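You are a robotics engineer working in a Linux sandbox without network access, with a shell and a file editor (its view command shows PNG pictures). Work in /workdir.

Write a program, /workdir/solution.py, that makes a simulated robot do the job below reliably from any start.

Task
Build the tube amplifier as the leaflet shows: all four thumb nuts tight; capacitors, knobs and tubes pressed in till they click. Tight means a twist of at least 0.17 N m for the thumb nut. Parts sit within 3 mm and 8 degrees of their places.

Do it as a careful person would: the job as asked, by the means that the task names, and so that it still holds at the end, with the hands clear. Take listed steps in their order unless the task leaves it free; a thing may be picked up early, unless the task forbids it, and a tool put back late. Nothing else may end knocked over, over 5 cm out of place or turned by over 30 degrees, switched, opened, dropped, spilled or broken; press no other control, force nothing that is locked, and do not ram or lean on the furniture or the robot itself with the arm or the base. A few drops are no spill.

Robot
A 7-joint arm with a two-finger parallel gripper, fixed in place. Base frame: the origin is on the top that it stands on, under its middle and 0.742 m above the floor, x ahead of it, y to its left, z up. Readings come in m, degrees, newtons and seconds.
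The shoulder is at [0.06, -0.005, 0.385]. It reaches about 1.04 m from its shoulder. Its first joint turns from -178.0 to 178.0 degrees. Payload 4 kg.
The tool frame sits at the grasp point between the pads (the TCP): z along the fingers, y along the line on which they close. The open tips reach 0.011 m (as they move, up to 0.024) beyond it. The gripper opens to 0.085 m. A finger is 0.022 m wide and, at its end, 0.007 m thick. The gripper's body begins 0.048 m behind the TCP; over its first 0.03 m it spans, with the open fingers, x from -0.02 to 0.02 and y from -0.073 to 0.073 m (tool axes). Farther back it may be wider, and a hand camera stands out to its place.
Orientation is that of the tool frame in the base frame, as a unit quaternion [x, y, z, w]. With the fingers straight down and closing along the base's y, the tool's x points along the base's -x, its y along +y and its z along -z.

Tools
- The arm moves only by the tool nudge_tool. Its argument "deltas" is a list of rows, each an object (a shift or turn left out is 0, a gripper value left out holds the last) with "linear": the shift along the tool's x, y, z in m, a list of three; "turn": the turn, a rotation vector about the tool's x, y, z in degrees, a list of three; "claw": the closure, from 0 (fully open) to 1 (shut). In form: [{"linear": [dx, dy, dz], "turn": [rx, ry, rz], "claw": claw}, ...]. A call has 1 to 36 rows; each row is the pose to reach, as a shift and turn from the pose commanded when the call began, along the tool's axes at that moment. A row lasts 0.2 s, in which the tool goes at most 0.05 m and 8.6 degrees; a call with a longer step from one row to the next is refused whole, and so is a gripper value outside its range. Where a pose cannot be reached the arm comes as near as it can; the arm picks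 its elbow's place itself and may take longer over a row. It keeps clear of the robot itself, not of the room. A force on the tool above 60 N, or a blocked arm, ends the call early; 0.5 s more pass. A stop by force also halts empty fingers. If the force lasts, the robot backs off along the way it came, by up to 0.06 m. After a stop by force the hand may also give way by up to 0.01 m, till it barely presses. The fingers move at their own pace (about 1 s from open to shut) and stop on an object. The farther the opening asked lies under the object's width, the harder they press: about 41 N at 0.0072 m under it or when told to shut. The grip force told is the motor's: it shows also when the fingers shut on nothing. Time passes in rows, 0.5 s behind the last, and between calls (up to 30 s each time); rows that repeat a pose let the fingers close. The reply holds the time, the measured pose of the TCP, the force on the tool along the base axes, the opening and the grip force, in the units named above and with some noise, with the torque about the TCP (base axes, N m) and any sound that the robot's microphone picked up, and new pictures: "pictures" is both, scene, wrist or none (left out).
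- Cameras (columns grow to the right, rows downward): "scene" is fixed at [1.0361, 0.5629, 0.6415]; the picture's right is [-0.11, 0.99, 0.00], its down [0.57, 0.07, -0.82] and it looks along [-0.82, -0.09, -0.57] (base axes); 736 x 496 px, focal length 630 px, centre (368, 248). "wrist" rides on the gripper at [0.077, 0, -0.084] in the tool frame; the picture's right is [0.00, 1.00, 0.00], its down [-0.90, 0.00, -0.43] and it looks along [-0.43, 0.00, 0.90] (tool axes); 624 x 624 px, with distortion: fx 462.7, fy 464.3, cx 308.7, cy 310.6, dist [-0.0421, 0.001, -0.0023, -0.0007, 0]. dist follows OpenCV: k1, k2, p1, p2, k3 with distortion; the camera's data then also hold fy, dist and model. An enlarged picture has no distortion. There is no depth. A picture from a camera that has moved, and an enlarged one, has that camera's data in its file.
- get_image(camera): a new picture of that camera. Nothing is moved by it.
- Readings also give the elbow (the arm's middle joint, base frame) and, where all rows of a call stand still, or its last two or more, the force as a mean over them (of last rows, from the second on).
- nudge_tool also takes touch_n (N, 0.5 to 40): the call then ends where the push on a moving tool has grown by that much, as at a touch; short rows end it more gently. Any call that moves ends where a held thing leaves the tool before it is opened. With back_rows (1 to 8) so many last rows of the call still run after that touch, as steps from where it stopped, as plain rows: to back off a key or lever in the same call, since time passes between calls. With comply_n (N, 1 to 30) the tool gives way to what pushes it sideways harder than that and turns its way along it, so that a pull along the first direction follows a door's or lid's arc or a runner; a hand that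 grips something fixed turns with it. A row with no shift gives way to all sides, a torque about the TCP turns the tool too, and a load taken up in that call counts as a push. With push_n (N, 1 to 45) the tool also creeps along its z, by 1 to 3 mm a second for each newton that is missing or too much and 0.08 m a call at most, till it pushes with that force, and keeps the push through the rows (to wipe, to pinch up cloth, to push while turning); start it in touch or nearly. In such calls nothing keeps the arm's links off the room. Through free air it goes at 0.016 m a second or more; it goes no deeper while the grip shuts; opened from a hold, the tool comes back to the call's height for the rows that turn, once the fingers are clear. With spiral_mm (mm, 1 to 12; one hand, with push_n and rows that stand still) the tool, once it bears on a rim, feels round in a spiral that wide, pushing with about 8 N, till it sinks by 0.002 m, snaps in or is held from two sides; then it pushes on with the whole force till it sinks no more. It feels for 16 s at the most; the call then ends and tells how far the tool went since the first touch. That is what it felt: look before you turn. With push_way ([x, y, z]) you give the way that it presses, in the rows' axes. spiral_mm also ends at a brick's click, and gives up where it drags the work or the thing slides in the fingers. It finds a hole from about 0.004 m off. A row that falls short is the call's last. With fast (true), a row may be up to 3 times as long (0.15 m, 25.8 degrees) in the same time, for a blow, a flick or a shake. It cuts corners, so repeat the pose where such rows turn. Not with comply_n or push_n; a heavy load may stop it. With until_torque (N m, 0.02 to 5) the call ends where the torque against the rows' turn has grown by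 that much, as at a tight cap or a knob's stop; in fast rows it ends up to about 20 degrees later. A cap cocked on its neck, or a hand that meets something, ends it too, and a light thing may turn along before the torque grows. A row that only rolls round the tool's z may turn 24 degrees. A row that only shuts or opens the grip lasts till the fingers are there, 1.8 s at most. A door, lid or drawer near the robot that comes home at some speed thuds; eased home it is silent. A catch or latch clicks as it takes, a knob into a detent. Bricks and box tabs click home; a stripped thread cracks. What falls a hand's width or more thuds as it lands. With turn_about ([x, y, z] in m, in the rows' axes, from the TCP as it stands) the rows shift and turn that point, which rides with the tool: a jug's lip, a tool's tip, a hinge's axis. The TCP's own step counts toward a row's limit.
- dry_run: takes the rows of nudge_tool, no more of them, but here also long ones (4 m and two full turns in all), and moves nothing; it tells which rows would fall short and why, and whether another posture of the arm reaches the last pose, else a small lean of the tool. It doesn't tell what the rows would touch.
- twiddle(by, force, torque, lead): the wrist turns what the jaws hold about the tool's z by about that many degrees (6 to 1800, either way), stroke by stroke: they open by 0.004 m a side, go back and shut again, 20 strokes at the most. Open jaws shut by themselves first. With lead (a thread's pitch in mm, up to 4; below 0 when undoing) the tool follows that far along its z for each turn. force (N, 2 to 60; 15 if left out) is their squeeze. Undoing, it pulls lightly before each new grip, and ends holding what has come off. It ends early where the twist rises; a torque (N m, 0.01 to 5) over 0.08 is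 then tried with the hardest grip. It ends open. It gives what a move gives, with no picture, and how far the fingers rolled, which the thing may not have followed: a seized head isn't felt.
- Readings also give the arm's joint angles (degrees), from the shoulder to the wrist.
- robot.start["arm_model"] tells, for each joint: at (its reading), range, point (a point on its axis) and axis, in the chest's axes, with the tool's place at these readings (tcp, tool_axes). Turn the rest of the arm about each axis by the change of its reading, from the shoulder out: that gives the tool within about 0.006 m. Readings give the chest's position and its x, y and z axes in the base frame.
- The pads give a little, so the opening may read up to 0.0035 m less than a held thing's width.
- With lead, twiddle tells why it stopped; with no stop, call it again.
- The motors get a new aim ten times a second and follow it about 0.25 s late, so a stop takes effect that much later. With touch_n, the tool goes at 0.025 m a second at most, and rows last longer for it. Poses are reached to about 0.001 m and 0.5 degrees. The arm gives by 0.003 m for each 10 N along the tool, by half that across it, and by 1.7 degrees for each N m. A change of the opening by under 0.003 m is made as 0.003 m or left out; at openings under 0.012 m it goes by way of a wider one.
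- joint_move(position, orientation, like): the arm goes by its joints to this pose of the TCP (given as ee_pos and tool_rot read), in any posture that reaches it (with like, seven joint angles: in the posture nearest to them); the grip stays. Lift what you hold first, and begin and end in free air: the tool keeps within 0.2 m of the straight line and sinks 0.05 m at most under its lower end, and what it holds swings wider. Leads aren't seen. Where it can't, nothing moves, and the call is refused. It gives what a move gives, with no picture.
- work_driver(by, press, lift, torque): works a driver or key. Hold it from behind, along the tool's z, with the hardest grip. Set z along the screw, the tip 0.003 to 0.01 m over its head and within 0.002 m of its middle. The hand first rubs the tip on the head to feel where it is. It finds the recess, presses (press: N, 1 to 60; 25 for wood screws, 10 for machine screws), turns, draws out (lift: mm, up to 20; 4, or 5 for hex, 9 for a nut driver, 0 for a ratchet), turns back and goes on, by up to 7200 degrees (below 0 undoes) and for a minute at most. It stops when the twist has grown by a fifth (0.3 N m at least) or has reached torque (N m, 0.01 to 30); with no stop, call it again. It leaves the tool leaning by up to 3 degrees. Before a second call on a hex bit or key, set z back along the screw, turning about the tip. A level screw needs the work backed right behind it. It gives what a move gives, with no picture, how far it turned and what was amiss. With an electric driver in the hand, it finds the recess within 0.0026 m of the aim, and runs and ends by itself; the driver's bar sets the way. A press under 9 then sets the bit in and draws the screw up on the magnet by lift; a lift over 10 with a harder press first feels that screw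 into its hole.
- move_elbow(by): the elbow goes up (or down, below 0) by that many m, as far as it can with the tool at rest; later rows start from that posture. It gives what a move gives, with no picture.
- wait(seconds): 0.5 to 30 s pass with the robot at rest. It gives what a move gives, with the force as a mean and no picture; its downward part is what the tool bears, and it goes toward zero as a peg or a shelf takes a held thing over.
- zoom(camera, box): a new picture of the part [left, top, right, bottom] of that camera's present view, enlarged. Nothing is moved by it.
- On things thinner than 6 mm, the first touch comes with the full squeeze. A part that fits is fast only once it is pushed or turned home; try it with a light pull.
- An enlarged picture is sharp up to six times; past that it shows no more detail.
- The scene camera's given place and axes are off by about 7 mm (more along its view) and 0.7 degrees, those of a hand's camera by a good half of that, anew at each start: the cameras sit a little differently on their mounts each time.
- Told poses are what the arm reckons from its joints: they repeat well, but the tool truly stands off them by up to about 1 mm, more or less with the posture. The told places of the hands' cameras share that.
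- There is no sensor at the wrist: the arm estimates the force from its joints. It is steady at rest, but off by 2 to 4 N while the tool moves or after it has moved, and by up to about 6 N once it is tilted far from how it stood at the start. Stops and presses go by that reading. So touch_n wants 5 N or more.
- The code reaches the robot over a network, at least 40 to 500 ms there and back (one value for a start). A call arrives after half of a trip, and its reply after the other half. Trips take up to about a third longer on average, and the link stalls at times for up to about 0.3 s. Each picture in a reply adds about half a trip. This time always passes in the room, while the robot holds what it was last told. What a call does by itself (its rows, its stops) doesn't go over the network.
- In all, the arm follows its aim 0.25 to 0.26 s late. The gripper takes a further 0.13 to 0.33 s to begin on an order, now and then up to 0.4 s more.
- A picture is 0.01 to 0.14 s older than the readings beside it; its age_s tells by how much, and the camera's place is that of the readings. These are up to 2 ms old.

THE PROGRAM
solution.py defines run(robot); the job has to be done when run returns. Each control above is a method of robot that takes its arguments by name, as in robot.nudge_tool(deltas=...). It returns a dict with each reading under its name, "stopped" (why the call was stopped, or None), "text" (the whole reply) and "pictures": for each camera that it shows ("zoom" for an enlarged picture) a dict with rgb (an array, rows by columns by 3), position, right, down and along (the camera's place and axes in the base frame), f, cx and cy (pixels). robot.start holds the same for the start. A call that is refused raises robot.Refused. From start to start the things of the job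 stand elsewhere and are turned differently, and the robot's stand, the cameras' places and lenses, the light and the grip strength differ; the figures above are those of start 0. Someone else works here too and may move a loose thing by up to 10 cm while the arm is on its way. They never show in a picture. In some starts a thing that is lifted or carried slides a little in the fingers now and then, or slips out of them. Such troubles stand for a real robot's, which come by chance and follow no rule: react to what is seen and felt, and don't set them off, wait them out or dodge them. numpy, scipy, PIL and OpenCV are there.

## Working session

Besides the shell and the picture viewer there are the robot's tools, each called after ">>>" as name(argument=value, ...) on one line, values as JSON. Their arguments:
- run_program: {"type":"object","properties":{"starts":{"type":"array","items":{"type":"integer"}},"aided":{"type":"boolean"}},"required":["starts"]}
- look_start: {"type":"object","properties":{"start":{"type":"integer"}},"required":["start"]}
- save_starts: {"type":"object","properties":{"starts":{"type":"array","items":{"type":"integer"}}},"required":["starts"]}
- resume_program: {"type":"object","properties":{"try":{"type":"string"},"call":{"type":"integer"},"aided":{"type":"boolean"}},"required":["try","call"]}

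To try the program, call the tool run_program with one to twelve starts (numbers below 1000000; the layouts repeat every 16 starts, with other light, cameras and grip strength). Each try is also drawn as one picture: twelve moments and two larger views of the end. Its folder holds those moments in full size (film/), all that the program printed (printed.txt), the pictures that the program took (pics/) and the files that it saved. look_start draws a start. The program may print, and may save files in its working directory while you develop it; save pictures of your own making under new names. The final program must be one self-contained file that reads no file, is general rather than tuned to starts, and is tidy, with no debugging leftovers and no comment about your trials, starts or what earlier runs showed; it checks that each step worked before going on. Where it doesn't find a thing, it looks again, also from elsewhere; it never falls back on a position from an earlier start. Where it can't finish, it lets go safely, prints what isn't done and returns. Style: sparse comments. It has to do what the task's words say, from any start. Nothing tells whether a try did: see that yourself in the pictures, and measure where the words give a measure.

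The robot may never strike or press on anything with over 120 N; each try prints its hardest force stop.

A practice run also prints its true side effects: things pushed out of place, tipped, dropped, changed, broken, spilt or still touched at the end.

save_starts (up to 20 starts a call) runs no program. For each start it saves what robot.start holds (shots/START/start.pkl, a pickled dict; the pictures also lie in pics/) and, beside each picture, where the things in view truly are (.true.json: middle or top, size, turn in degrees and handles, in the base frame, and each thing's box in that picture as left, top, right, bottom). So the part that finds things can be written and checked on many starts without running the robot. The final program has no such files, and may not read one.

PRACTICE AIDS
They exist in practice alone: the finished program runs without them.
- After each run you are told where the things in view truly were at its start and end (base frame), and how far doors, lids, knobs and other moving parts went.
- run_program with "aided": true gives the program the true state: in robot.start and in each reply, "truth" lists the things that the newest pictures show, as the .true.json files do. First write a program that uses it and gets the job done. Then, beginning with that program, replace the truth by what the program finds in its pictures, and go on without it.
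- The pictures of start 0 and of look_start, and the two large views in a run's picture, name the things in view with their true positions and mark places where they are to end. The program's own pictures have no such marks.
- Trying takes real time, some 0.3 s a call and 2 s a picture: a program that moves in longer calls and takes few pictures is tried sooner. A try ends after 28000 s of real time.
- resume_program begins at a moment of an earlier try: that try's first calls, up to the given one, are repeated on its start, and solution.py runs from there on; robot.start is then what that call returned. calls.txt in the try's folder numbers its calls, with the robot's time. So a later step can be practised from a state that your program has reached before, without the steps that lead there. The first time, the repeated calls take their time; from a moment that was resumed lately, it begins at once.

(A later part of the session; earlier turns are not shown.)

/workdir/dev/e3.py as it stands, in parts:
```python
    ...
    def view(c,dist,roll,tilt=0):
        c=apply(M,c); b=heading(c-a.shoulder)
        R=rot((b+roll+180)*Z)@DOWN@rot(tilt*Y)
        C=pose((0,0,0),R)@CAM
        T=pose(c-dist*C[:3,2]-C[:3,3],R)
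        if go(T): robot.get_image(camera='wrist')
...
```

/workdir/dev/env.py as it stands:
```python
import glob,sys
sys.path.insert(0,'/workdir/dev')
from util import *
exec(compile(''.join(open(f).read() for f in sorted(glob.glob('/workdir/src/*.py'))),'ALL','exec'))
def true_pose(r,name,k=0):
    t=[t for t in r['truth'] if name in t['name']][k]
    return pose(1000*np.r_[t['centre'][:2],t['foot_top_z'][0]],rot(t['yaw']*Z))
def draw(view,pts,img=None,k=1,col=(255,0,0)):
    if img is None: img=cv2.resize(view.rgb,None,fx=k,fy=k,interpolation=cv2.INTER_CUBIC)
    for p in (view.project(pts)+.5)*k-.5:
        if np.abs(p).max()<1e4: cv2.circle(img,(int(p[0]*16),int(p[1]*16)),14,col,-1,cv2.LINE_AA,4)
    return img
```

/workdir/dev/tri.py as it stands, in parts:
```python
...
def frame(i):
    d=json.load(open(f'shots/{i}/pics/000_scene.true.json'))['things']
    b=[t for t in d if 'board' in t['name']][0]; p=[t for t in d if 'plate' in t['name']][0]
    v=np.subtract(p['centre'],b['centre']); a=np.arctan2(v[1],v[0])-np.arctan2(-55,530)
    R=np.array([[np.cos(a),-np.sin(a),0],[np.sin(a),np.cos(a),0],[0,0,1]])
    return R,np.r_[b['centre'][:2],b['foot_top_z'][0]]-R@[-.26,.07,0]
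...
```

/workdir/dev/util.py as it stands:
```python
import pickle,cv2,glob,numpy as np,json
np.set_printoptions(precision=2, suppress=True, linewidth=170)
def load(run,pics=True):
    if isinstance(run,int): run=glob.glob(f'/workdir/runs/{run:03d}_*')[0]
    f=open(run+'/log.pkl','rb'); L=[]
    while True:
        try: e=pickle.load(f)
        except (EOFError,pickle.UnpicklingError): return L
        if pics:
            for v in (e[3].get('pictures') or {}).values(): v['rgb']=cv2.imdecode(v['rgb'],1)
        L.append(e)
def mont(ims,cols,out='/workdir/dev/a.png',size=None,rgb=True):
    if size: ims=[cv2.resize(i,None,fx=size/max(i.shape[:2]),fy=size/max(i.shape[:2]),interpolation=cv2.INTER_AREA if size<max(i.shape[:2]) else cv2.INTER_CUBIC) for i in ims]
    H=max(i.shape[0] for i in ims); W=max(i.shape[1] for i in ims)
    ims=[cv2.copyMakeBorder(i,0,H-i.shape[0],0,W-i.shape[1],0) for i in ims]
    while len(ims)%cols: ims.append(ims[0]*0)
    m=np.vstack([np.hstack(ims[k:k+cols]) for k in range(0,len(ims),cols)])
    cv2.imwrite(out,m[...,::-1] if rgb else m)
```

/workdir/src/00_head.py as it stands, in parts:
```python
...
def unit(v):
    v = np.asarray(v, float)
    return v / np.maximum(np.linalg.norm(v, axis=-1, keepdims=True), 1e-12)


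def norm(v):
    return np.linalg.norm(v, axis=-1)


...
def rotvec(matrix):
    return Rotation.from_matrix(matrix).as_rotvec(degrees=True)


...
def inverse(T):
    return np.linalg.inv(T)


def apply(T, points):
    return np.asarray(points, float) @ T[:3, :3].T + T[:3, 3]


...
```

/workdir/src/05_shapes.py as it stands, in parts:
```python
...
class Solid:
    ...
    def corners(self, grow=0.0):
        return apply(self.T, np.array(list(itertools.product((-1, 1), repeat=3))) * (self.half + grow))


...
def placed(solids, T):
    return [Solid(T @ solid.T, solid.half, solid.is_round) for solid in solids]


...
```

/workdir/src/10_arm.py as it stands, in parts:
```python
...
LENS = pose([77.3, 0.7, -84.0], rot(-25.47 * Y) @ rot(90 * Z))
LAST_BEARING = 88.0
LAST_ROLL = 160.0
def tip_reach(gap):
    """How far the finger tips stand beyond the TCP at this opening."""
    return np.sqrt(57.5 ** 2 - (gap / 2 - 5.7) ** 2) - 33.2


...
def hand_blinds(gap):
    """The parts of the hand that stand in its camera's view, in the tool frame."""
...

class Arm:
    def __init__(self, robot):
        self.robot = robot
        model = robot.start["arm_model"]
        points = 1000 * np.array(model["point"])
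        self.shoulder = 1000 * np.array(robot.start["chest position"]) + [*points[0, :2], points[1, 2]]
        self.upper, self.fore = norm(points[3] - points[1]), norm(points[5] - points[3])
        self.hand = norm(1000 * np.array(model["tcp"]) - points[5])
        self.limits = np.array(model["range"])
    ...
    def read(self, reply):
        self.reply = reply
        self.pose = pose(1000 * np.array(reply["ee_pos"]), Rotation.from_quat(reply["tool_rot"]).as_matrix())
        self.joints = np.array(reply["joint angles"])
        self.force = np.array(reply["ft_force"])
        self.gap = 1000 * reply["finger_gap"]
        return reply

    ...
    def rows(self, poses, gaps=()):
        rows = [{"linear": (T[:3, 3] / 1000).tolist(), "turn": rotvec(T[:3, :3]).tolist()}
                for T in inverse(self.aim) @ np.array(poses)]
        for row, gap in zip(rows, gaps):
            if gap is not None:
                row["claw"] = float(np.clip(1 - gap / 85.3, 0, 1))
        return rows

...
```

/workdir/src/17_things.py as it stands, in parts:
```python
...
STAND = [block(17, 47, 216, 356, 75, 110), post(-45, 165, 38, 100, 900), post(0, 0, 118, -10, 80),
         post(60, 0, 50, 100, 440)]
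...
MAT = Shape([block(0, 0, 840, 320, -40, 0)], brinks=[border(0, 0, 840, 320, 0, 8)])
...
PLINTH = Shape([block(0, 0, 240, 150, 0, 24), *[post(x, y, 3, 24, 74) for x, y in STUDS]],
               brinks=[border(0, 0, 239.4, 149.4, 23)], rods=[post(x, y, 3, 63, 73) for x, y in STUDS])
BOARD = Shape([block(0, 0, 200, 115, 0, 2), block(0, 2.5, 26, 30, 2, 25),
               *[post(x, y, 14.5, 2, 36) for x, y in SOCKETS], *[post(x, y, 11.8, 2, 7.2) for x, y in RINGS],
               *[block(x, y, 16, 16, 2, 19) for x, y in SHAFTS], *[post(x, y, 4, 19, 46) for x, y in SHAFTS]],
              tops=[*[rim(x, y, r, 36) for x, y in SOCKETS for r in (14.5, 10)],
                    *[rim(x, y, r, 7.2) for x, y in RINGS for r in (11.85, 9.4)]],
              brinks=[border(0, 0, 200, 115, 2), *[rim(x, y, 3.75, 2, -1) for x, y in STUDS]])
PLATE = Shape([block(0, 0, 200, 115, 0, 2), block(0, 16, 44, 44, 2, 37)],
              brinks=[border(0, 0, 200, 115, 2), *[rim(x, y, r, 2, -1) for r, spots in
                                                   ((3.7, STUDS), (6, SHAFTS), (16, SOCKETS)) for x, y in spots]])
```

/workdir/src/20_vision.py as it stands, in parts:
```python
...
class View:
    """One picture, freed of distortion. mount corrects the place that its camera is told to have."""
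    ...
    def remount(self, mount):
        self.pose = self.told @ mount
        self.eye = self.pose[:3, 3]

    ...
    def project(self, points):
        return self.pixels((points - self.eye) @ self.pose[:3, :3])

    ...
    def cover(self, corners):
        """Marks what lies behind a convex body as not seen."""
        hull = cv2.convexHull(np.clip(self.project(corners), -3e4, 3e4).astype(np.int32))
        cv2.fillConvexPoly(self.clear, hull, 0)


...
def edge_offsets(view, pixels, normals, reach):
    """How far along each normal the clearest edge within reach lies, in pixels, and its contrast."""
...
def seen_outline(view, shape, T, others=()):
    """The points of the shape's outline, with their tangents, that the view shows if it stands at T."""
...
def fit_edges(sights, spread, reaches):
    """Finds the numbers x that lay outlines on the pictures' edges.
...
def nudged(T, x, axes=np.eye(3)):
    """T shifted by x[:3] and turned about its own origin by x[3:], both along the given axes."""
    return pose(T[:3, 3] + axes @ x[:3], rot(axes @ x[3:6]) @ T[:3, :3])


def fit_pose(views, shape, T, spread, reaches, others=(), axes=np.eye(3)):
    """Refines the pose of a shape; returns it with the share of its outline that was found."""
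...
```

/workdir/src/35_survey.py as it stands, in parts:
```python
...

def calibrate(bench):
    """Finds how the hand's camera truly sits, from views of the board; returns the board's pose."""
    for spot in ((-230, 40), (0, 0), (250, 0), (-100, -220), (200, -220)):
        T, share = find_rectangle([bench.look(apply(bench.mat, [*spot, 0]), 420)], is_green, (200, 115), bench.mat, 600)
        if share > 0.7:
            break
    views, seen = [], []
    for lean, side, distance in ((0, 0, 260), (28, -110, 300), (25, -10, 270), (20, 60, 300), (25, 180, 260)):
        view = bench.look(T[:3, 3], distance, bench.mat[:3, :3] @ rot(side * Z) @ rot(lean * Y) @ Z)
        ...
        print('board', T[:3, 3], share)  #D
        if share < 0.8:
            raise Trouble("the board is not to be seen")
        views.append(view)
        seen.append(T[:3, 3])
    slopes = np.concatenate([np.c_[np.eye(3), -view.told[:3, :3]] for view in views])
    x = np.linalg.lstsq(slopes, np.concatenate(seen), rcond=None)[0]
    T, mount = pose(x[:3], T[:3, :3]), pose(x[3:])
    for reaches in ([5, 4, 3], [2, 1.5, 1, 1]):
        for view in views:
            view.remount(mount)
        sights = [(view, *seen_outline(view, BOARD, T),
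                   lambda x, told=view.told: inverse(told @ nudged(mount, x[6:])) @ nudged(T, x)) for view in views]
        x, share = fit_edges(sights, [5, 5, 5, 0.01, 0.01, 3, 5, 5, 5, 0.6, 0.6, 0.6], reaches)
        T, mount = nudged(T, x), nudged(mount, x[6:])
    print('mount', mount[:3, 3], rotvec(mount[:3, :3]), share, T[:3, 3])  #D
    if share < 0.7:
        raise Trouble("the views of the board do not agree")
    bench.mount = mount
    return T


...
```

View /workdir/dev/a.png

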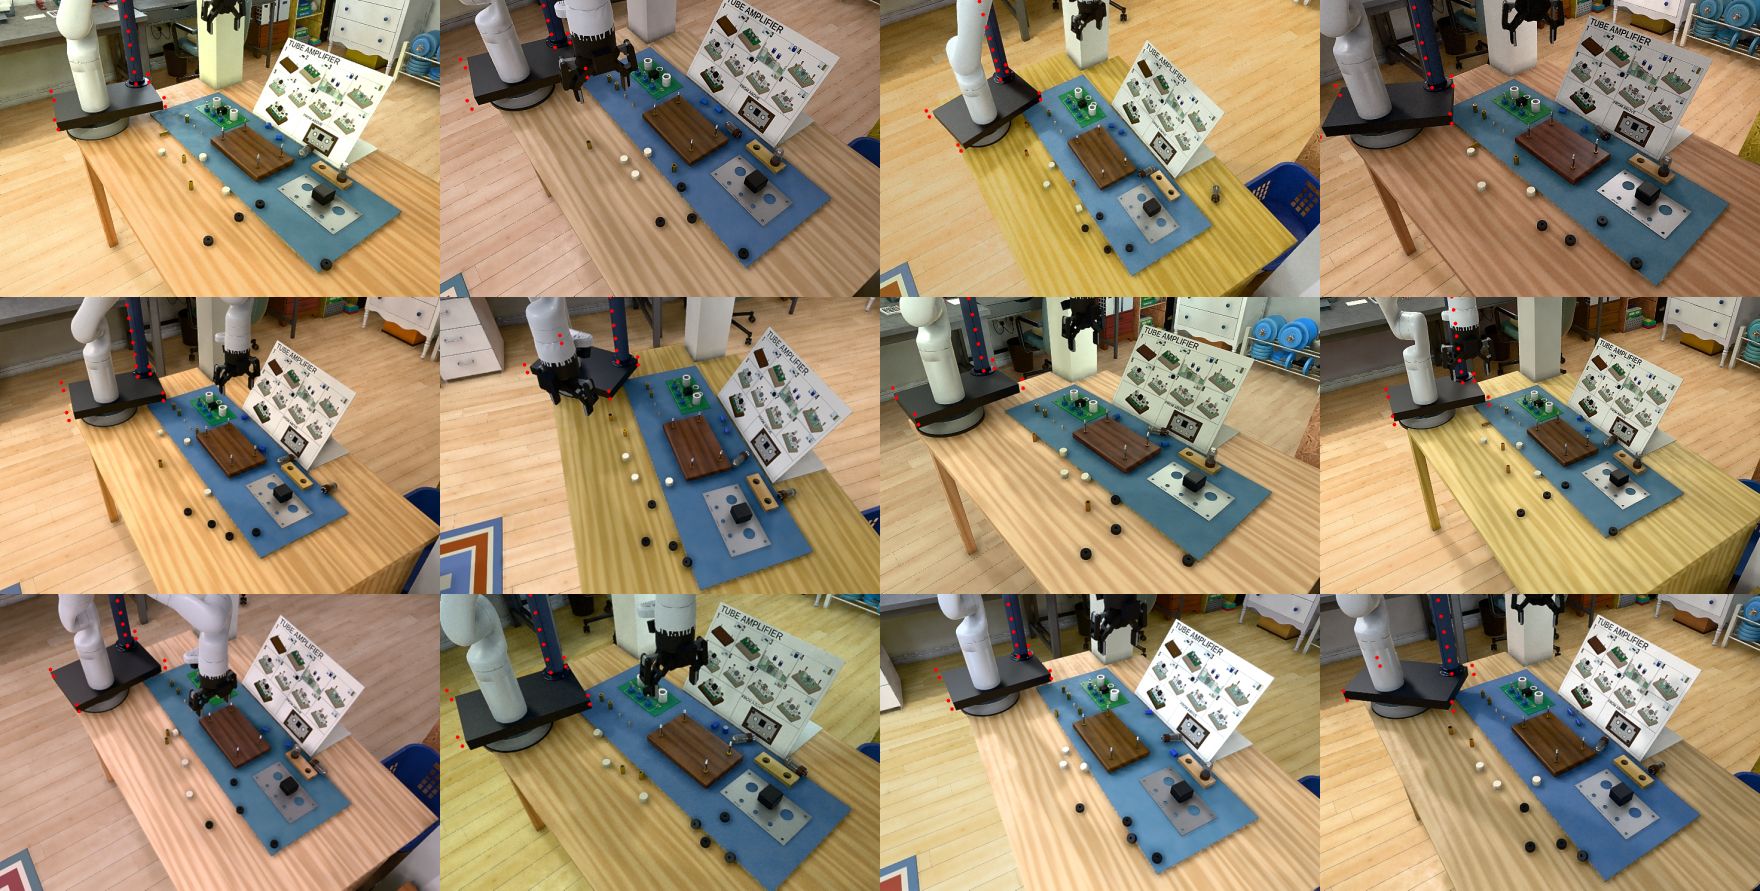

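View /workdir/runs/013_start32/film.png

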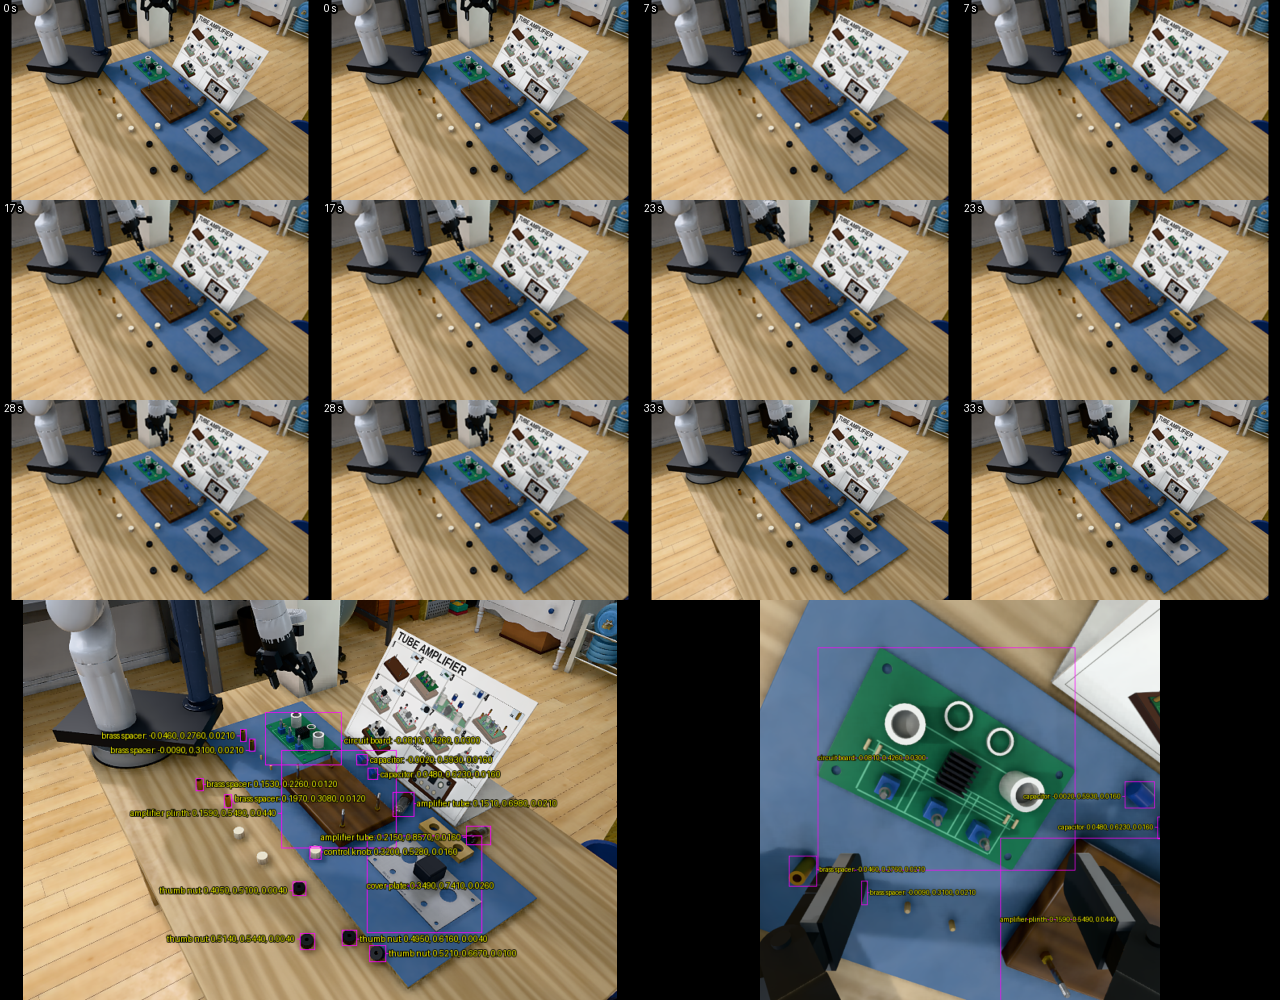

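```bash
cd /workdir; cat >> dev/env.py <<'E'
def views_of(L,mount=np.eye(4)):
    """call number -> View with finger masks"""
    V={}; gap=85
    for e in L:
        if 'finger_gap' in e[3]: gap=min(85,1000*e[3]['finger_gap'])
        if e[1]=='zoom' and e[2]['camera']=='wrist':
            v=View(e[3]['pictures']['zoom'],mount); v.tool=v.told@inverse(LENS); v.blinds=placed(hand_blinds(gap),v.tool); v.gap=gap; v.n=e[0]
            for s in v.blinds: v.cover(s.corners(1))
            V[e[0]]=v
    return V
def notes(L,name): return [(e[0],e[2]) for e in L if e[1]=='note:'+name]
def sets(pat=('012_*','013_*','014_*','015_*')):
    for run in sorted(sum((glob.glob('/workdir/runs/'+p) for p in pat),[])):
        L=load(run); c=notes(L,'calib')
        if c: yield run.split('start')[-1],L,c[0][1],views_of(L,c[0][1]['mount'])
_print=print
def print(*a,**k):
    import io,re
    s=io.StringIO(); _print(*a,file=s,**k); _print(re.sub(r' +',' ',s.getvalue()).replace('[ ','[').replace(' ]',']'),end='')
E
cat > dev/t.py <<'E'
from env import *
for n,L,c,V in sets():
    k=notes(L,'calib')[0][0]; views=[v for i,v in V.items() if i<=k][-5:]
    T,mount=c['board'],c['mount']; z=true_pose(L[0][3],'board')[:3,3]
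    out=[]
    for it in range(4):
        for v in views: v.remount(mount)
        sights = [(view, *seen_outline(view, BOARD, T), lambda x, told=view.told: inverse(told @ nudged(mount, x[6:])) @ nudged(T, x)) for view in views]
        x, share = fit_edges(sights, [50, 50, 50, 0.01, 0.01, 3, 50, 50, 50, 6, 6, 6], [3,2,1,1])
        T, mount = nudged(T, x), nudged(mount, x[6:]); out.append((T[2,3]-z[2]).round(1))
    res=[fit_pose([v],BOARD,T,[3,3,3,0,0,1],[2,1,1])[0][:3,3]-T[:3,3] for v in views]
    lag=[]
    for v in views:
        r=[e[3] for e in L if e[0]<v.n and 'ee_pos' in e[3]][-1]; lag.append(norm(v.tool[:3,3]-1000*np.array(r['ee_pos'])))
    print(n,(c['board'][2,3]-z[2]).round(1),np.array(out),round(share,2),norm(np.array(res)).round(1),np.round(lag,1))
E
python3 dev/t.py
```

```text
23 0.2 [0.2 0.2 0.2 0.2] 0.98 [0.4 0.2 0.1 0.3 0.2] [0.5 0.1 0.5 0.5 0.4]
11 -1.7 [-1.7 -1.7 -1.7 -1.7] 0.96 [0.2 0.4 0.4 0.1 0.5] [0.2 0.3 0.7 1.1 0.5]
35 0.9 [0.8 0.9 0.9 0.9] 0.93 [0.1 0.2 0.6 0.2 0.2] [1.3 1.1 1. 1.2 1.1]
38 1.1 [1.1 1.1 1.1 1.1] 0.95 [0.2 0.4 0.1 0.3 0.1] [0.5 1.1 0.2 0.1 0.2]
42 -0.2 [-0.2 -0.2 -0.2 -0.2] 0.99 [0.2 0. 0.2 0. 0.1] [0.3 0.5 0.2 0.3 0.7]
44 4.3 [4.3 4.3 4.3 4.3] 0.82 [0.2 0.9 0.1 0.7 0.1] [0.7 0.2 0.3 0.3 0.6]
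45 0.4 [0.4 0.4 0.4 0.4] 0.94 [0.3 0.1 0.2 0.4 0.4] [0.6 0.3 0.2 0.5 0.2]
46 -0.1 [-0.1 -0.1 -0.1 -0.1] 0.99 [0.1 0.1 0.1 0.5 0.] [0.5 0.8 0.3 0.9 0.4]
47 0.3 [0.3 0.3 0.3 0.3] 0.99 [0.1 0.3 0.3 0.3 0.1] [0.7 0.3 0.5 0.6 0.4]
49 0.4 [0.4 0.4 0.4 0.4] 0.98 [0.1 0.1 0.3 0.4 0.3] [0.6 0.1 1.2 0.5 0.6]
```

```bash
cd /workdir; cat > dev/t.py <<'E'
from env import *
ims=[]
for n,L,c,V in sets(('013_start4[267]',)):
    v=V[notes(L,'survey')[3][0]]; g=85.3; h=g/2; tip=tip_reach(g)
    pts=[]
    for s in (-1,1):
        for z in np.arange(0,37,2.): pts+=[[-11,s*h,tip-z],[11,s*h,tip-z],[11,s*(h+7.5),tip-z]]
        for x in np.arange(-11,11,2.): pts+=[[x,s*h,tip]]
    v.rgb=(255*(v.rgb/255)**.6).astype('u1')
    im=draw(v,apply(v.tool,pts),k=3)
    ims+=[im[1100:1800,0:540],im[1100:1800,-540:]]
mont(ims[:4],4,size=560)
E
python3 dev/t.py
```

```text
(no output)
```

View /workdir/dev/a.png

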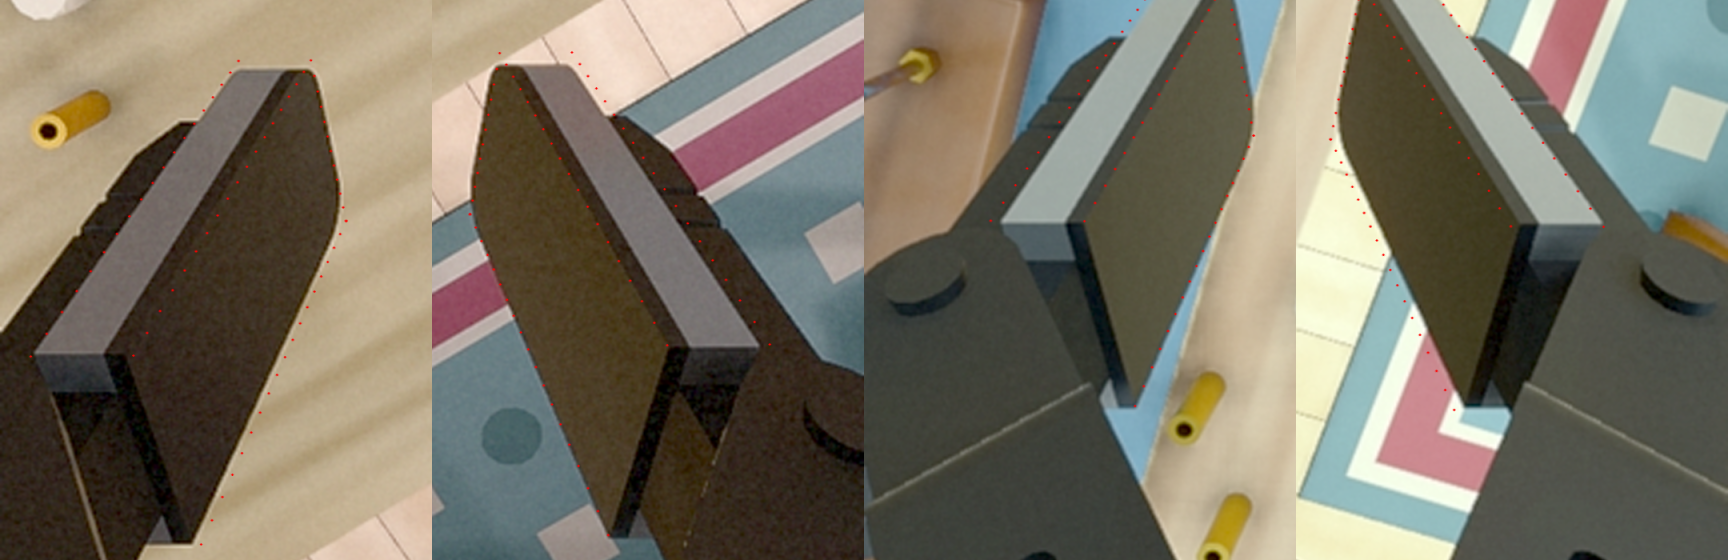

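```bash
cd /workdir; cat > dev/t.py <<'E'
from env import *
def seg(a,b,n):
    p=np.linspace(a,b,n); return p,0*p+unit(np.subtract(b,a))
h=85.3/2; tip=tip_reach(85.3)
def fe(s): return [seg([11,s*(h+1.2),tip-4],[11,s*(h+1.2),tip-35],16),seg([11,s*(h+7.4),tip-4],[11,s*(h+7.4),tip-35],16),seg([11,s*(h+2),tip-37],[11,s*(h+6.5),tip-37],8),seg([-11,s*h,tip-4],[-11,s*h,tip-35],16),seg([-8,s*h,tip],[8,s*h,tip],8)]
FP,FT=[np.concatenate(c) for c in zip(*fe(1),*fe(-1))]
for n,L,c,V in sets():
    k=notes(L,'calib')[0][0]; views=[v for i,v in V.items() if i<=k][-5:]
    z=true_pose(L[0][3],'board')[:3,3]
    print(n,end=' ')
    for fs in (1e-4,3):
        T,mount=c['board'],c['mount']; f=0
        for it,re_ in enumerate(([3,2,1,1],[1,1,.6],[1,.6])):
            for v in views: v.remount(mount)
            K=lambda x:np.diag([1+(f+x[12])/100,1+(f+x[12])/100,1,1])
            sights = [(view, *seen_outline(view, BOARD, T), lambda x, told=view.told: K(x)@inverse(told @ nudged(mount, x[6:])) @ nudged(T, x)) for view in views]
            for v in views:
                u=v.project(apply(v.tool,FP)); ok=((u>5)&(u<618)).all(1)
                sights.append((v,FP[ok],FT[ok],lambda x:K(x)@inverse(LENS@nudged(mount,x[6:]))))
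            x, share = fit_edges(sights, [50, 50, 50, 0.01, 0.01, 3, 50, 50, 50, 6, 6, 6,fs], re_)
            T, mount = nudged(T, x), nudged(mount, x[6:]); f+=x[12]
        for v in views: v.remount(mount)
        print('| dz',(T[:3,3]-z).round(1),'f',round(f,2),round(share,2),end=' ')
        if fs<1:
            res=[fit_pose([v],BOARD,T,[3,3,3,0,0,1],[2,1,1])[0][:3,3]-T[:3,3] for v in views]; print(norm(np.array(res)).round(1),end=' ')
            o=[]
            for j in range(5):
                oo=[]
                for s in (1,-1):
                    p,t=fe(s)[j]; v=views[0]; u=v.project(apply(v.tool,p)); nn=unit(v.project(apply(v.tool,p+t*.1))-u)[:,::-1]*[1,-1]
                    oo.append(s*np.median(edge_offsets(v,u,nn,3)[0]))
                o.append(np.mean(oo))
            print(np.round(o,1),end=' ')
    print()
E
python3 dev/t.py
```

```text
23 | dz [0.5 -0.3 0.] f -0.0 0.9 [0.3 0.3 0.4 0.3 0.3] [1.4 -2.8 -0.1 0.2 0.8] | dz [0.4 -0.4 0.3] f -0.53 0.94 
11 | dz [-0.7 0.3 -1.] f 0.0 0.9 [0.4 0.6 0.3 0.3 0.4] [0.9 -2.8 -0. -0.1 0.9] | dz [-0.7 0.3 -1.1] f 0.1 0.89 
35 | dz [-0.2 0.4 -0.3] f -0.0 0.88 [0.5 0.1 0.5 0.6 0.5] [1.2 -2.9 -0.9 -0. 0.2] | dz [-0.2 0.2 0.1] f -0.6 0.9 
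38 | dz [-0.2 -0.3 -0.2] f -0.0 0.82 [0.3 0.7 0.8 0.5 0.3] [0.5 -3. -1.4 -0. 0.3] | dz [-0.4 -0.4 0.8] f -0.89 0.85 
42 | dz [0.4 0.3 0.] f -0.0 0.91 [0.2 0.1 0.3 0.1 0.3] [1.2 -2.9 -0. 0. 0.8] | dz [0.5 0.2 0.3] f -0.26 0.92 
44 | dz [0.8 -1.7 3.6] f -0.0 0.75 [0.2 0.9 0.4 0.7 0.2] [0.9 -2.9 -0.4 0. -1.4] | dz [0.8 -1.5 3.2] f -1.65 0.77 
45 | dz [-0.1 0.1 -0.1] f -0.0 0.89 [0.5 0.2 0.2 0.7 0.7] [0.3 -2.8 -0.1 -0.1 1.] | dz [-0. -0. 0.6] f -0.62 0.91 
46 | dz [0.4 0.1 0.1] f -0.0 0.91 [0.2 0.1 0.2 0.6 0.1] [1.1 -2.6 -0.2 0.2 0.7] | dz [0.5 -0.1 0.4] f -0.45 0.94 
47 | dz [0.2 -0.2 -0.3] f -0.0 0.92 [0.2 0.4 0.6 0.1 0.3] [0.7 -2.9 -1.5 -0.1 0.5] | dz [0.2 -0.3 0.2] f -0.62 0.92 
49 | dz [-0.4 0.4 0.4] f -0.0 0.89 [0.1 0.1 0.4 0.4 0.5] [1.4 -2.8 -0.1 0.1 0.7] | dz [-0.4 0.3 0.5] f -0.13 0.89 
```

```bash
cd /workdir; sed -i 's/h+1.2/h+1.3/g; s/h+7.4/h+6.7/g; s/h+6.5/h+6/' dev/t.py; python3 dev/t.py | cut -c1-140; cat > dev/t2.py <<'E'
from env import *
for n,L,c,V in sets(('013_start44','013_start11')):
    k=notes(L,'calib')[0][0]; T0=true_pose(L[0][3],'board')
    for v in [v for i,v in V.items() if i<=k+3][-7:]:
        T,s=fit_pose([v],BOARD,c['board'],[5,5,5,2,2,2],[3,2,1,1]); r=[e[3] for e in L if e[0]<v.n and 'ee_pos' in e[3]][-1]
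        print(v.n,(T-T0)[:3,3].round(1),rotvec(T[:3,:3]@T0[:3,:3].T),np.round(r['joint angles']),unit(v.eye-T[:3,3]),[e[3]['pictures']['zoom']['age_s'] for e in L if e[0]==v.n and e[1]=='zoom'],np.round(r['ft_force']))
E
python3 dev/t2.py
```

```text
23 | dz [0.5 -0.3 0.1] f -0.0 0.96 [0.3 0.3 0.3 0.3 0.2] [1.2 -0.1 -0.1 0.4 0.7] | dz [0.5 -0.4 0.2] f -0.29 0.98 
11 | dz [-0.7 0.3 -1.] f 0.0 0.97 [0.4 0.6 0.4 0.3 0.4] [0.8 -0.3 -0. 0.1 0.7] | dz [-0.7 0.4 -1.2] f 0.24 0.95 
35 | dz [-0.3 0.4 -0.4] f -0.0 0.94 [0.4 0.1 0.4 0.5 0.5] [1.1 -0.3 -0.5 0.2 0.2] | dz [-0.3 0.3 -0.2] f -0.2 0.94 
38 | dz [-0.3 -0.3 -0.1] f -0.0 0.87 [0.2 0.7 0.7 0.4 0.3] [0.6 -0.5 -1.4 0.3 0.1] | dz [-0.4 -0.4 0.7] f -0.69 0.89 
42 | dz [0.5 0.3 0.1] f -0.0 0.96 [0.2 0. 0.3 0.1 0.2] [1.1 -0.2 -0. 0.3 0.6] | dz [0.5 0.3 0.2] f -0.1 0.97 
44 | dz [0.8 -1.7 3.6] f -0.0 0.79 [0.2 0.9 0.3 0.6 0.2] [0.8 -0.4 -0.1 0.2 -1.3] | dz [0.8 -1.5 3.1] f -1.28 0.8 
45 | dz [-0.1 0.1 0.] f -0.0 0.95 [0.4 0.1 0.2 0.6 0.7] [0.3 -0.5 -0.1 0.2 0.7] | dz [-0. -0. 0.5] f -0.45 0.95 
46 | dz [0.5 0.1 0.1] f -0.0 0.98 [0.2 0.1 0.2 0.6 0.1] [0.9 -0.1 -0.1 0.3 0.6] | dz [0.5 -0. 0.3] f -0.26 0.99 
47 | dz [0.2 -0.2 -0.2] f -0.0 0.98 [0.2 0.4 0.5 0.2 0.3] [0.7 -0.4 -1.3 0.2 0.3] | dz [0.2 -0.3 0.2] f -0.49 0.97 
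49 | dz [-0.4 0.3 0.5] f 0.0 0.94 [0.1 0.1 0.5 0.3 0.5] [1.3 -0.1 -0. 0.3 0.5] | dz [-0.4 0.3 0.5] f 0.0 0.94 
6 [-1.4 0.3 -1.3] [0.12 0.11 0.02] [72. 3. -14. 125. -12. 35. 33.] [0.06 -0.03 1.] [0.04] [1. 2. 0.]
8 [-1. 0.3 -1.8] [0.04 0.02 0.] [80. 30. -14. 137. -14. -4. 32.] [-0.01 -0. 1.] [0.04] [0. 1. -1.]
11 [-1. 0.4 -1.4] [0.16 -0.12 -0.] [57. 29. -17. 140. 80. -17. -21.] [0.1 -0.14 0.99] [0.049] [-0. 1. -0.]
13 [-0.9 0.9 -1.7] [0.24 0.08 0.01] [70. 37. 1. 125. 107. -28. -96.] [0.39 0.17 0.9] [0.046] [1. 1. 0.]
15 [-1.1 0.5 -1.8] [0.16 -0.08 0.11] [102. 34. 16. 108. 152. -39. -138.] [-0.03 0.34 0.94] [0.029] [2. 1. 0.]
17 [-1. 0.6 -1.8] [0.31 -0.16 -0.07] [95. 32. -7. 135. 150. 6. -77.] [-0.36 -0.25 0.9] [0.034] [0. 1. -0.]
20 [-1.4 0.5 -1.2] [0.17 0.08 0.02] [29. 14. -63. 126. -0. 32. 41.] [-0.02 -0.09 1.] [0.033] [0. 2. -1.]
4 [0.5 -1. 4.9] [0. 0.06 -0.82] [30. 2. -32. 127. -3. 32. 10.] [0.16 -0.07 0.98] [0.037] [-1. 0. 1.]
6 [0.8 -1.8 4.4] [0.06 0.15 -0.83] [83. 27. 4. 141. -12. -8. 2.] [-0.02 0.01 1.] [0.017] [-2. -0. 1.]
9 [0.7 -2.8 4.1] [0. -0.02 -0.86] [58. 21. -31. 139. -102. -20. 31.] [0.15 -0.22 0.97] [0.026] [-1. 1. -1.]
12 [0.6 -2. 4.3] [-0.12 0.05 -0.81] [52. 34. -23. 115. -158. -31. 99.] [0.42 0. 0.91] [0.03] [0. 0. 0.]
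15 [0.5 -1.3 4.6] [-0.06 -0.05 -0.82] [66. 32. -14. 106. -170. -45. 165.] [0.12 0.32 0.94] [0.036] [-1. -0. 0.]
18 [0.8 -2. 4.3] [0.13 -0. -0.83] [61. 30. -30. 135. -100. -21. 170.] [-0.41 -0.07 0.91] [0.036] [-1. 1. -1.]
21 [0.7 -3. 3.7] [-0.16 0.15 -0.78] [-14. 24. -91. 129. -148. -36. 174.] [0.07 -0.08 0.99] [0.036] [-2. 2. 1.]
```

```bash
cd /workdir; cat > dev/t2.py <<'E'
from env import *
for n,L,c,V in sets():
    S=[V[i] for i,_ in notes(L,'survey')]; print(n,end=' ')
    for nm,sh in (('board',BOARD),('plinth',PLINTH),('plate',PLATE),('mat',MAT)):
        T0=true_pose(L[0][3],nm) if nm!='mat' else c['M']
        T,s=fit_pose(S,sh,T0,[15,15,15,1,1,2],[6,4,3,2,1,1],STAND); print('|',(T-T0)[:3,3].round(1),rotvec(T[:3,:3]@T0[:3,:3].T).round(1),round(s,2),end=' ')
    print()
E
python3 dev/t2.py
```

```text
23 | [0.6 -1.1 0.2] [0. 0. 0.2] 0.63 | [0.1 -0.7 -0.3] [0.4 0. 0.4] 0.68 | [0.3 -0.3 2.] [0.2 0. 0.4] 0.69 | [1.8 2.6 -4.1] [0.8 0.3 0.] 0.35 
11 | [-1.2 0.1 -0.7] [-0.4 -0.1 -0.1] 0.7 | [0.2 1. -1.8] [0.2 0.1 0.] 0.65 | [-0.2 0.8 -0.4] [-0.1 0.1 -0.3] 0.47 | [-1.7 6.6 -2.] [-0.5 0.8 -0.6] 0.41 
35 | [-0.6 -0.9 2.5] [-0.2 0.1 0.1] 0.76 | [-2.9 -0.5 1.] [0.4 0.2 0.1] 0.58 | [-2.5 -0.5 1.7] [-0.6 0.3 0.6] 0.55 | [-2.8 3. -3.5] [-0.3 0. -0.1] 0.38 
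38 | [-0.8 -0.1 1.2] [0.4 -0.4 1.6] 0.54 | [0.8 -1.2 0.7] [0.4 0. 1.6] 0.58 | [-0.6 1.9 3.4] [-0.1 0.4 -0.7] 0.28 | [1. 7.3 -1.1] [0.4 0.2 -0.1] 0.34 
42 | [0.3 0.5 0.] [0.1 -0.2 -0.3] 0.81 | [0.4 0.4 -0.5] [-0. -0.3 -0.6] 0.71 | [-0.6 0.4 1.4] [0.1 0.1 -0.4] 0.65 | [-1.7 3. -2.5] [0.1 0.1 -0.2] 0.46 
44 | [0.5 -0.7 3.2] [1.2 -1.2 0.8] 0.46 | [-2.5 -0.3 3.7] [-0.1 -0. -0.8] 0.54 | [-1.1 -2.2 5.7] [-0.7 0.2 0.4] 0.34 | [-1.3 9. -0.5] [-2.6 0.2 -0.2] 0.36 
45 | [-0.2 0.5 0.2] [0.2 0.1 0.1] 0.95 | [0.3 0.8 -0.5] [0.1 -0.1 0.] 0.91 | [-0. 0.5 2.4] [0.2 0. 0.1] 0.98 | [-1. 4.2 -0.7] [0.4 0. -0.1] 0.43 
46 | [0.6 0. 0.3] [-0.1 0.1 0.1] 0.82 | [0.7 0.3 -0.7] [-0.1 0.4 0.5] 0.78 | [0.3 0.1 1.7] [-0. -0.1 0.3] 0.66 | [0.1 3.6 -2.] [0.5 0. -0.] 0.35 
47 | [-0.3 -0.4 0.7] [0. 0.1 0.4] 0.95 | [-0.5 -1.3 -0.2] [-0.3 -0.3 -0.3] 0.77 | [-0. -1.3 1.7] [0.2 0.1 0.3] 0.83 | [-0.5 3.5 -0.9] [0.4 -0.1 -0.] 0.43 
49 | [-0.3 0.3 0.6] [0.2 -0.2 0.4] 0.97 | [-1.3 -0.1 -0.2] [-0.1 0.2 0.4] 0.88 | [-0.6 -0. 1.1] [0. 0.1 0.4] 1.0 | [-0.8 3.6 -2.3] [0.1 0. -0.1] 0.47 
```

```bash
cd /workdir; python3 - <<'E'
s=open('src/10_arm.py').read()
s=s.replace('''class Arm:''','''def pad_edges(gap):
    """Points and tangents of the pads' edges that the hand's camera sees, in the tool frame."""
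    lines = [((11, 1.55, -4), (11, 1.55, -35), 16), ((11, 6.65, -4), (11, 6.65, -35), 16),
             ((11, 2.3, -37), (11, 6, -37), 6), ((-11, 0.05, -4), (-11, 0.05, -35), 16), ((-8, 0.05, 0), (8, 0.05, 0), 10)]
    points = np.concatenate([np.linspace(*line) for line in lines]) + [0, gap / 2, tip_reach(gap)]
    tangents = np.concatenate([[unit(np.subtract(b, a))] * count for a, b, count in lines])
    return tuple(np.concatenate([one, one * [1, -1, 1]]) for one in (points, tangents))


class Arm:''')
open('src/10_arm.py','w').write(s)
s=open('src/35_survey.py').read()
a=s.index("    for reaches in ([5, 4, 3]"); b=s.index("    print('mount'")
s=s[:a]+"    T, mount, share = fit_mount(views, T, mount)\n"+s[b:]
s=s.replace('''def calibrate(bench):''','''def fit_mount(views, T, mount):
    """Refines the board's pose and the camera's mount together, by the board and the open fingers."""
    points, tangents = pad_edges(OPEN)
    for reaches, fingers in (([5, 4, 3], False), ([2, 1.5, 1], False), ([1.5, 1, 1], True), ([1, 0.7, 0.5], True)):
        sights = []
        for view in views:
            view.remount(mount)
            sights.append((view, *seen_outline(view, BOARD, T),
                           lambda x, told=view.told: inverse(told @ nudged(mount, x[6:])) @ nudged(T, x)))
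            pixels = view.project(apply(view.tool, points))
            inside = fingers & np.all((pixels > 6) & (pixels < np.subtract(view.clear.shape[::-1], 7)), axis=1)
            sights.append((view, points[inside], tangents[inside], lambda x: inverse(LENS @ nudged(mount, x[6:]))))
        x, share = fit_edges(sights, [9, 9, 9, 0.01, 0.01, 3, 9, 9, 9, 1, 1, 1], reaches)
        T, mount = nudged(T, x), nudged(mount, x[6:])
    return T, mount, share


def calibrate(bench):''')
open('src/35_survey.py','w').write(s)
s=open('src/10_arm.py').read()
s=s.replace("LAST_BEARING = 88.0","OPEN = 85.3\nLAST_BEARING = 88.0").replace("gap / 85.3","gap / OPEN")
open('src/10_arm.py','w').write(s)
s=open('dev/env.py').read()
s=s.replace('''        if c: yield run.split('start')[-1],L,c[0][1],views_of(L,c[0][1]['mount'])''','''        if not c: continue
        k,c=c[0]; import os
        if not os.path.exists(run+'/cal.pkl'):
            views=[v for i,v in views_of(L,c['mount']).items() if i<=k][-5:]
            pickle.dump(fit_mount(views,c['board'],c['mount']),open(run+'/cal.pkl','wb'))
        c['board'],c['mount'],c['share']=pickle.load(open(run+'/cal.pkl','rb'))
        yield run.split('start')[-1],L,c,views_of(L,c['mount'])''')
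open('dev/env.py','w').write(s)
E
sed -i "s/print(n,end=' ')/print(n,round(c['share'],2),rotvec(c['mount'][:3,:3]),end=' ')/" dev/t2.py; python3 dev/t2.py
```

```text
23 0.98 [-0.04 -0.07 0.2] | [0.8 -0.3 -0.2] [0.2 -0.2 0.2] 0.91 | [-0.1 -0.1 -0.9] [-0.1 0.1 0.2] 0.74 | [0. -0.4 1.1] [-0.2 0.1 0.3] 0.76 | [2.1 3.3 -3.9] [0.3 0.4 0.] 0.43 
11 0.96 [0.12 0.17 -0.15] | [-1.1 0.5 -0.3] [0.1 0.3 -0.4] 0.97 | [-0.6 1.1 -1.3] [0. 0.1 -0.3] 0.92 | [-0.6 1.3 0.8] [0.1 0.3 -0.4] 0.99 | [-2.3 3.3 -3.1] [0.6 0.8 -0.2] 0.48 
35 0.96 [-0.32 0.13 0.15] | [-1. -0.3 1.1] [-0.2 0.1 0.2] 0.92 | [-2.6 -0.3 -0.1] [0. 0.3 0.3] 0.79 | [-2.2 -0.1 0.7] [-0.1 0.2 0.4] 0.76 | [-2.7 3.7 -3.5] [-0.1 0. -0.] 0.38 
38 0.87 [0.21 0.29 -0.33] | [-0.3 -0.4 0.5] [-0. -0.1 0.5] 0.64 | [-0.3 -0.3 -0.7] [-0.1 -0.1 0.8] 0.68 | [-0.6 1. 1.7] [0.1 0.1 0.5] 0.6 | [0.5 4.8 -4.5] [1.2 0.3 -0.2] 0.47 
42 0.98 [0.19 -0.01 0.33] | [0.2 0.2 0.5] [0.1 -0. -0.3] 0.96 | [0.2 0.3 -0.3] [0.1 0.1 -0.3] 0.88 | [-0.4 0.1 1.9] [0.2 0. -0.2] 0.93 | [-2.4 3.7 -1.2] [0. -0.1 -0.1] 0.49 
44 0.81 [0.07 0.48 0.42] | [0.6 -1.3 3.4] [0.7 -1. 0.4] 0.47 | [-2. -1.1 3.9] [-0.1 -0.4 -0.9] 0.53 | [-0.9 -2.8 5.4] [-0.5 0.1 0.3] 0.38 | [-1.4 8.9 -0.9] [-2.7 0.1 -0.2] 0.42 
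45 0.95 [-0. 0.28 0.11] | [-0.3 0.4 0.1] [0.1 0.2 0.1] 0.9 | [0.3 0.9 -0.8] [-0. 0. 0.1] 0.92 | [-0.2 0.6 1.9] [0.1 0.1 0.1] 0.97 | [-1.1 4.7 -0.5] [0.1 -0. 0.] 0.5 
46 0.98 [-0.31 0.29 -0.15] | [0.7 0.5 0.1] [0.4 0.1 0.2] 0.96 | [0.8 0.4 -0.5] [0. -0. 0.2] 0.82 | [0.5 0.5 1.7] [0.2 0. 0.2] 0.99 | [-0.5 5. -1.1] [0. -0.2 0.] 0.54 
47 0.97 [0.4 -0.55 -0.21] | [-0.4 -0.5 0.4] [-0.2 0.2 0.4] 0.83 | [-0.3 -1.5 -0.5] [-0.2 -0.1 -0.1] 0.63 | [-0.1 -1.5 1.2] [-0.2 0.1 0.4] 0.62 | [-0.2 3. -1.6] [0.6 0. -0.1] 0.38 
49 0.98 [-0.02 -0.01 -0.24] | [-0.6 0.4 0.7] [0.2 0. 0.4] 0.98 | [-1.3 0.3 -0.4] [-0. 0.2 0.5] 0.88 | [-0.6 0.3 1.2] [0.1 0.1 0.5] 1.0 | [0.7 2.5 -2.8] [0.4 0.7 -0.] 0.42 
```

```bash
cd /workdir; cat > dev/t.py <<'E'
from env import *
FP,FT=pad_edges(OPEN)
for n,L,c,V in sets():
    k=notes(L,'calib')[0][0]; views=[v for i,v in V.items() if i<=k][-6:]; S=[V[i] for i,_ in notes(L,'survey')]
    z=true_pose(L[0][3],'board')[:3,3]
    print(n,views[0].focal[0],views[0].centre,end=' ')
    for vs in (views,views+S):
        T,mount=c['board'],c['mount']; f=np.zeros(4)
        for it,re_ in enumerate(([3,2,1.5],[1.5,1,1],[1,.6])):
            for v in vs: v.remount(mount)
            def K(x):
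                g=(f+x[12:])/100; return np.array([[1+g[0],0,g[2],0],[0,1+g[0]+g[1],g[3],0],[0,0,1,0],[0,0,0,1]])
            sights = [(view, *seen_outline(view, BOARD, T), lambda x, told=view.told: K(x)@inverse(told @ nudged(mount, x[6:])) @ nudged(T, x)) for view in vs]
            for v in views:
                u=v.project(apply(v.tool,FP)); ok=((u>5)&(u<618)).all(1)
                sights.append((v,FP[ok],FT[ok],lambda x:K(x)@inverse(LENS@nudged(mount,x[6:]))))
            x, share = fit_edges(sights, [50, 50, 50, 0.01, 0.01, 3, 50, 50, 50, 6, 6, 6,9,9,9,9], re_)
            T, mount = nudged(T, x), nudged(mount, x[6:]); f+=x[12:]
        print('| dz',(T[:3,3]-z).round(1),'f',f,round(share,2),end=' ')
    print()
E
python3 dev/t.py
```

```text
23 442.1 [307.3 307.7] | dz [0.4 -0.4 0.3] f [-0.27 0.03 -0.15 -0.] 0.99 | dz [0.3 -0.3 0.3] f [-0.21 0.12 -0.13 -0.23] 0.98 
11 442.1 [307.3 307.7] | dz [-0.7 0.4 -1.3] f [0.4 -0.24 0.2 0.29] 0.96 | dz [-0.6 0.3 -1.2] f [0.42 -0.21 -0.12 0.17] 0.96 
35 442.1 [307.3 307.7] | dz [-0.3 0.6 -0.4] f [-0.22 0.16 -0.09 0.4] 0.97 | dz [-0.3 0.9 -0.9] f [0.16 0.31 0.27 0.03] 0.96 
38 442.1 [307.3 307.7] | dz [-0.3 -0.3 0.5] f [-0.46 -0.01 0.45 -0.38] 0.86 | dz [-0.4 -0.3 0.5] f [-0.23 0. 0.32 -0.62] 0.83 
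42 442.1 [307.3 307.7] | dz [0.6 0.4 0.2] f [-0.02 -0.09 -0.04 0.22] 0.96 | dz [0.5 0.5 -0.1] f [0.2 -0.05 0.08 0.09] 0.97 
44 442.1 [307.3 307.7] | dz [0.6 -1.8 2.7] f [-0.97 0.13 0.13 -0.65] 0.86 | dz [0.7 -1.7 2.3] f [-0.65 0.14 0.25 -0.94] 0.79 
45 442.1 [307.3 307.7] | dz [-0.1 0.1 0.4] f [-0.22 -0.1 -0.07 0.2] 0.95 | dz [-0. 0. 0.5] f [-0.18 -0.01 -0.15 -0.14] 0.91 
46 442.1 [307.3 307.7] | dz [0.5 0. 0.3] f [-0.13 -0.17 0.07 0.2] 0.99 | dz [0.5 -0.2 0.4] f [-0.03 -0.03 0.07 -0.29] 0.98 
47 442.1 [307.3 307.7] | dz [0.3 -0.2 -0.1] f [-0.21 -0.1 0.05 0.22] 0.97 | dz [0.3 -0.1 -0.2] f [-0.07 0.08 0.18 -0.24] 0.97 
49 442.1 [307.3 307.7] | dz [-0.5 0.2 0.6] f [-0.2 -0.02 0.33 0.33] 0.99 | dz [-0.4 0.3 0.5] f [0.03 0.1 0.22 -0.16] 0.98 
```

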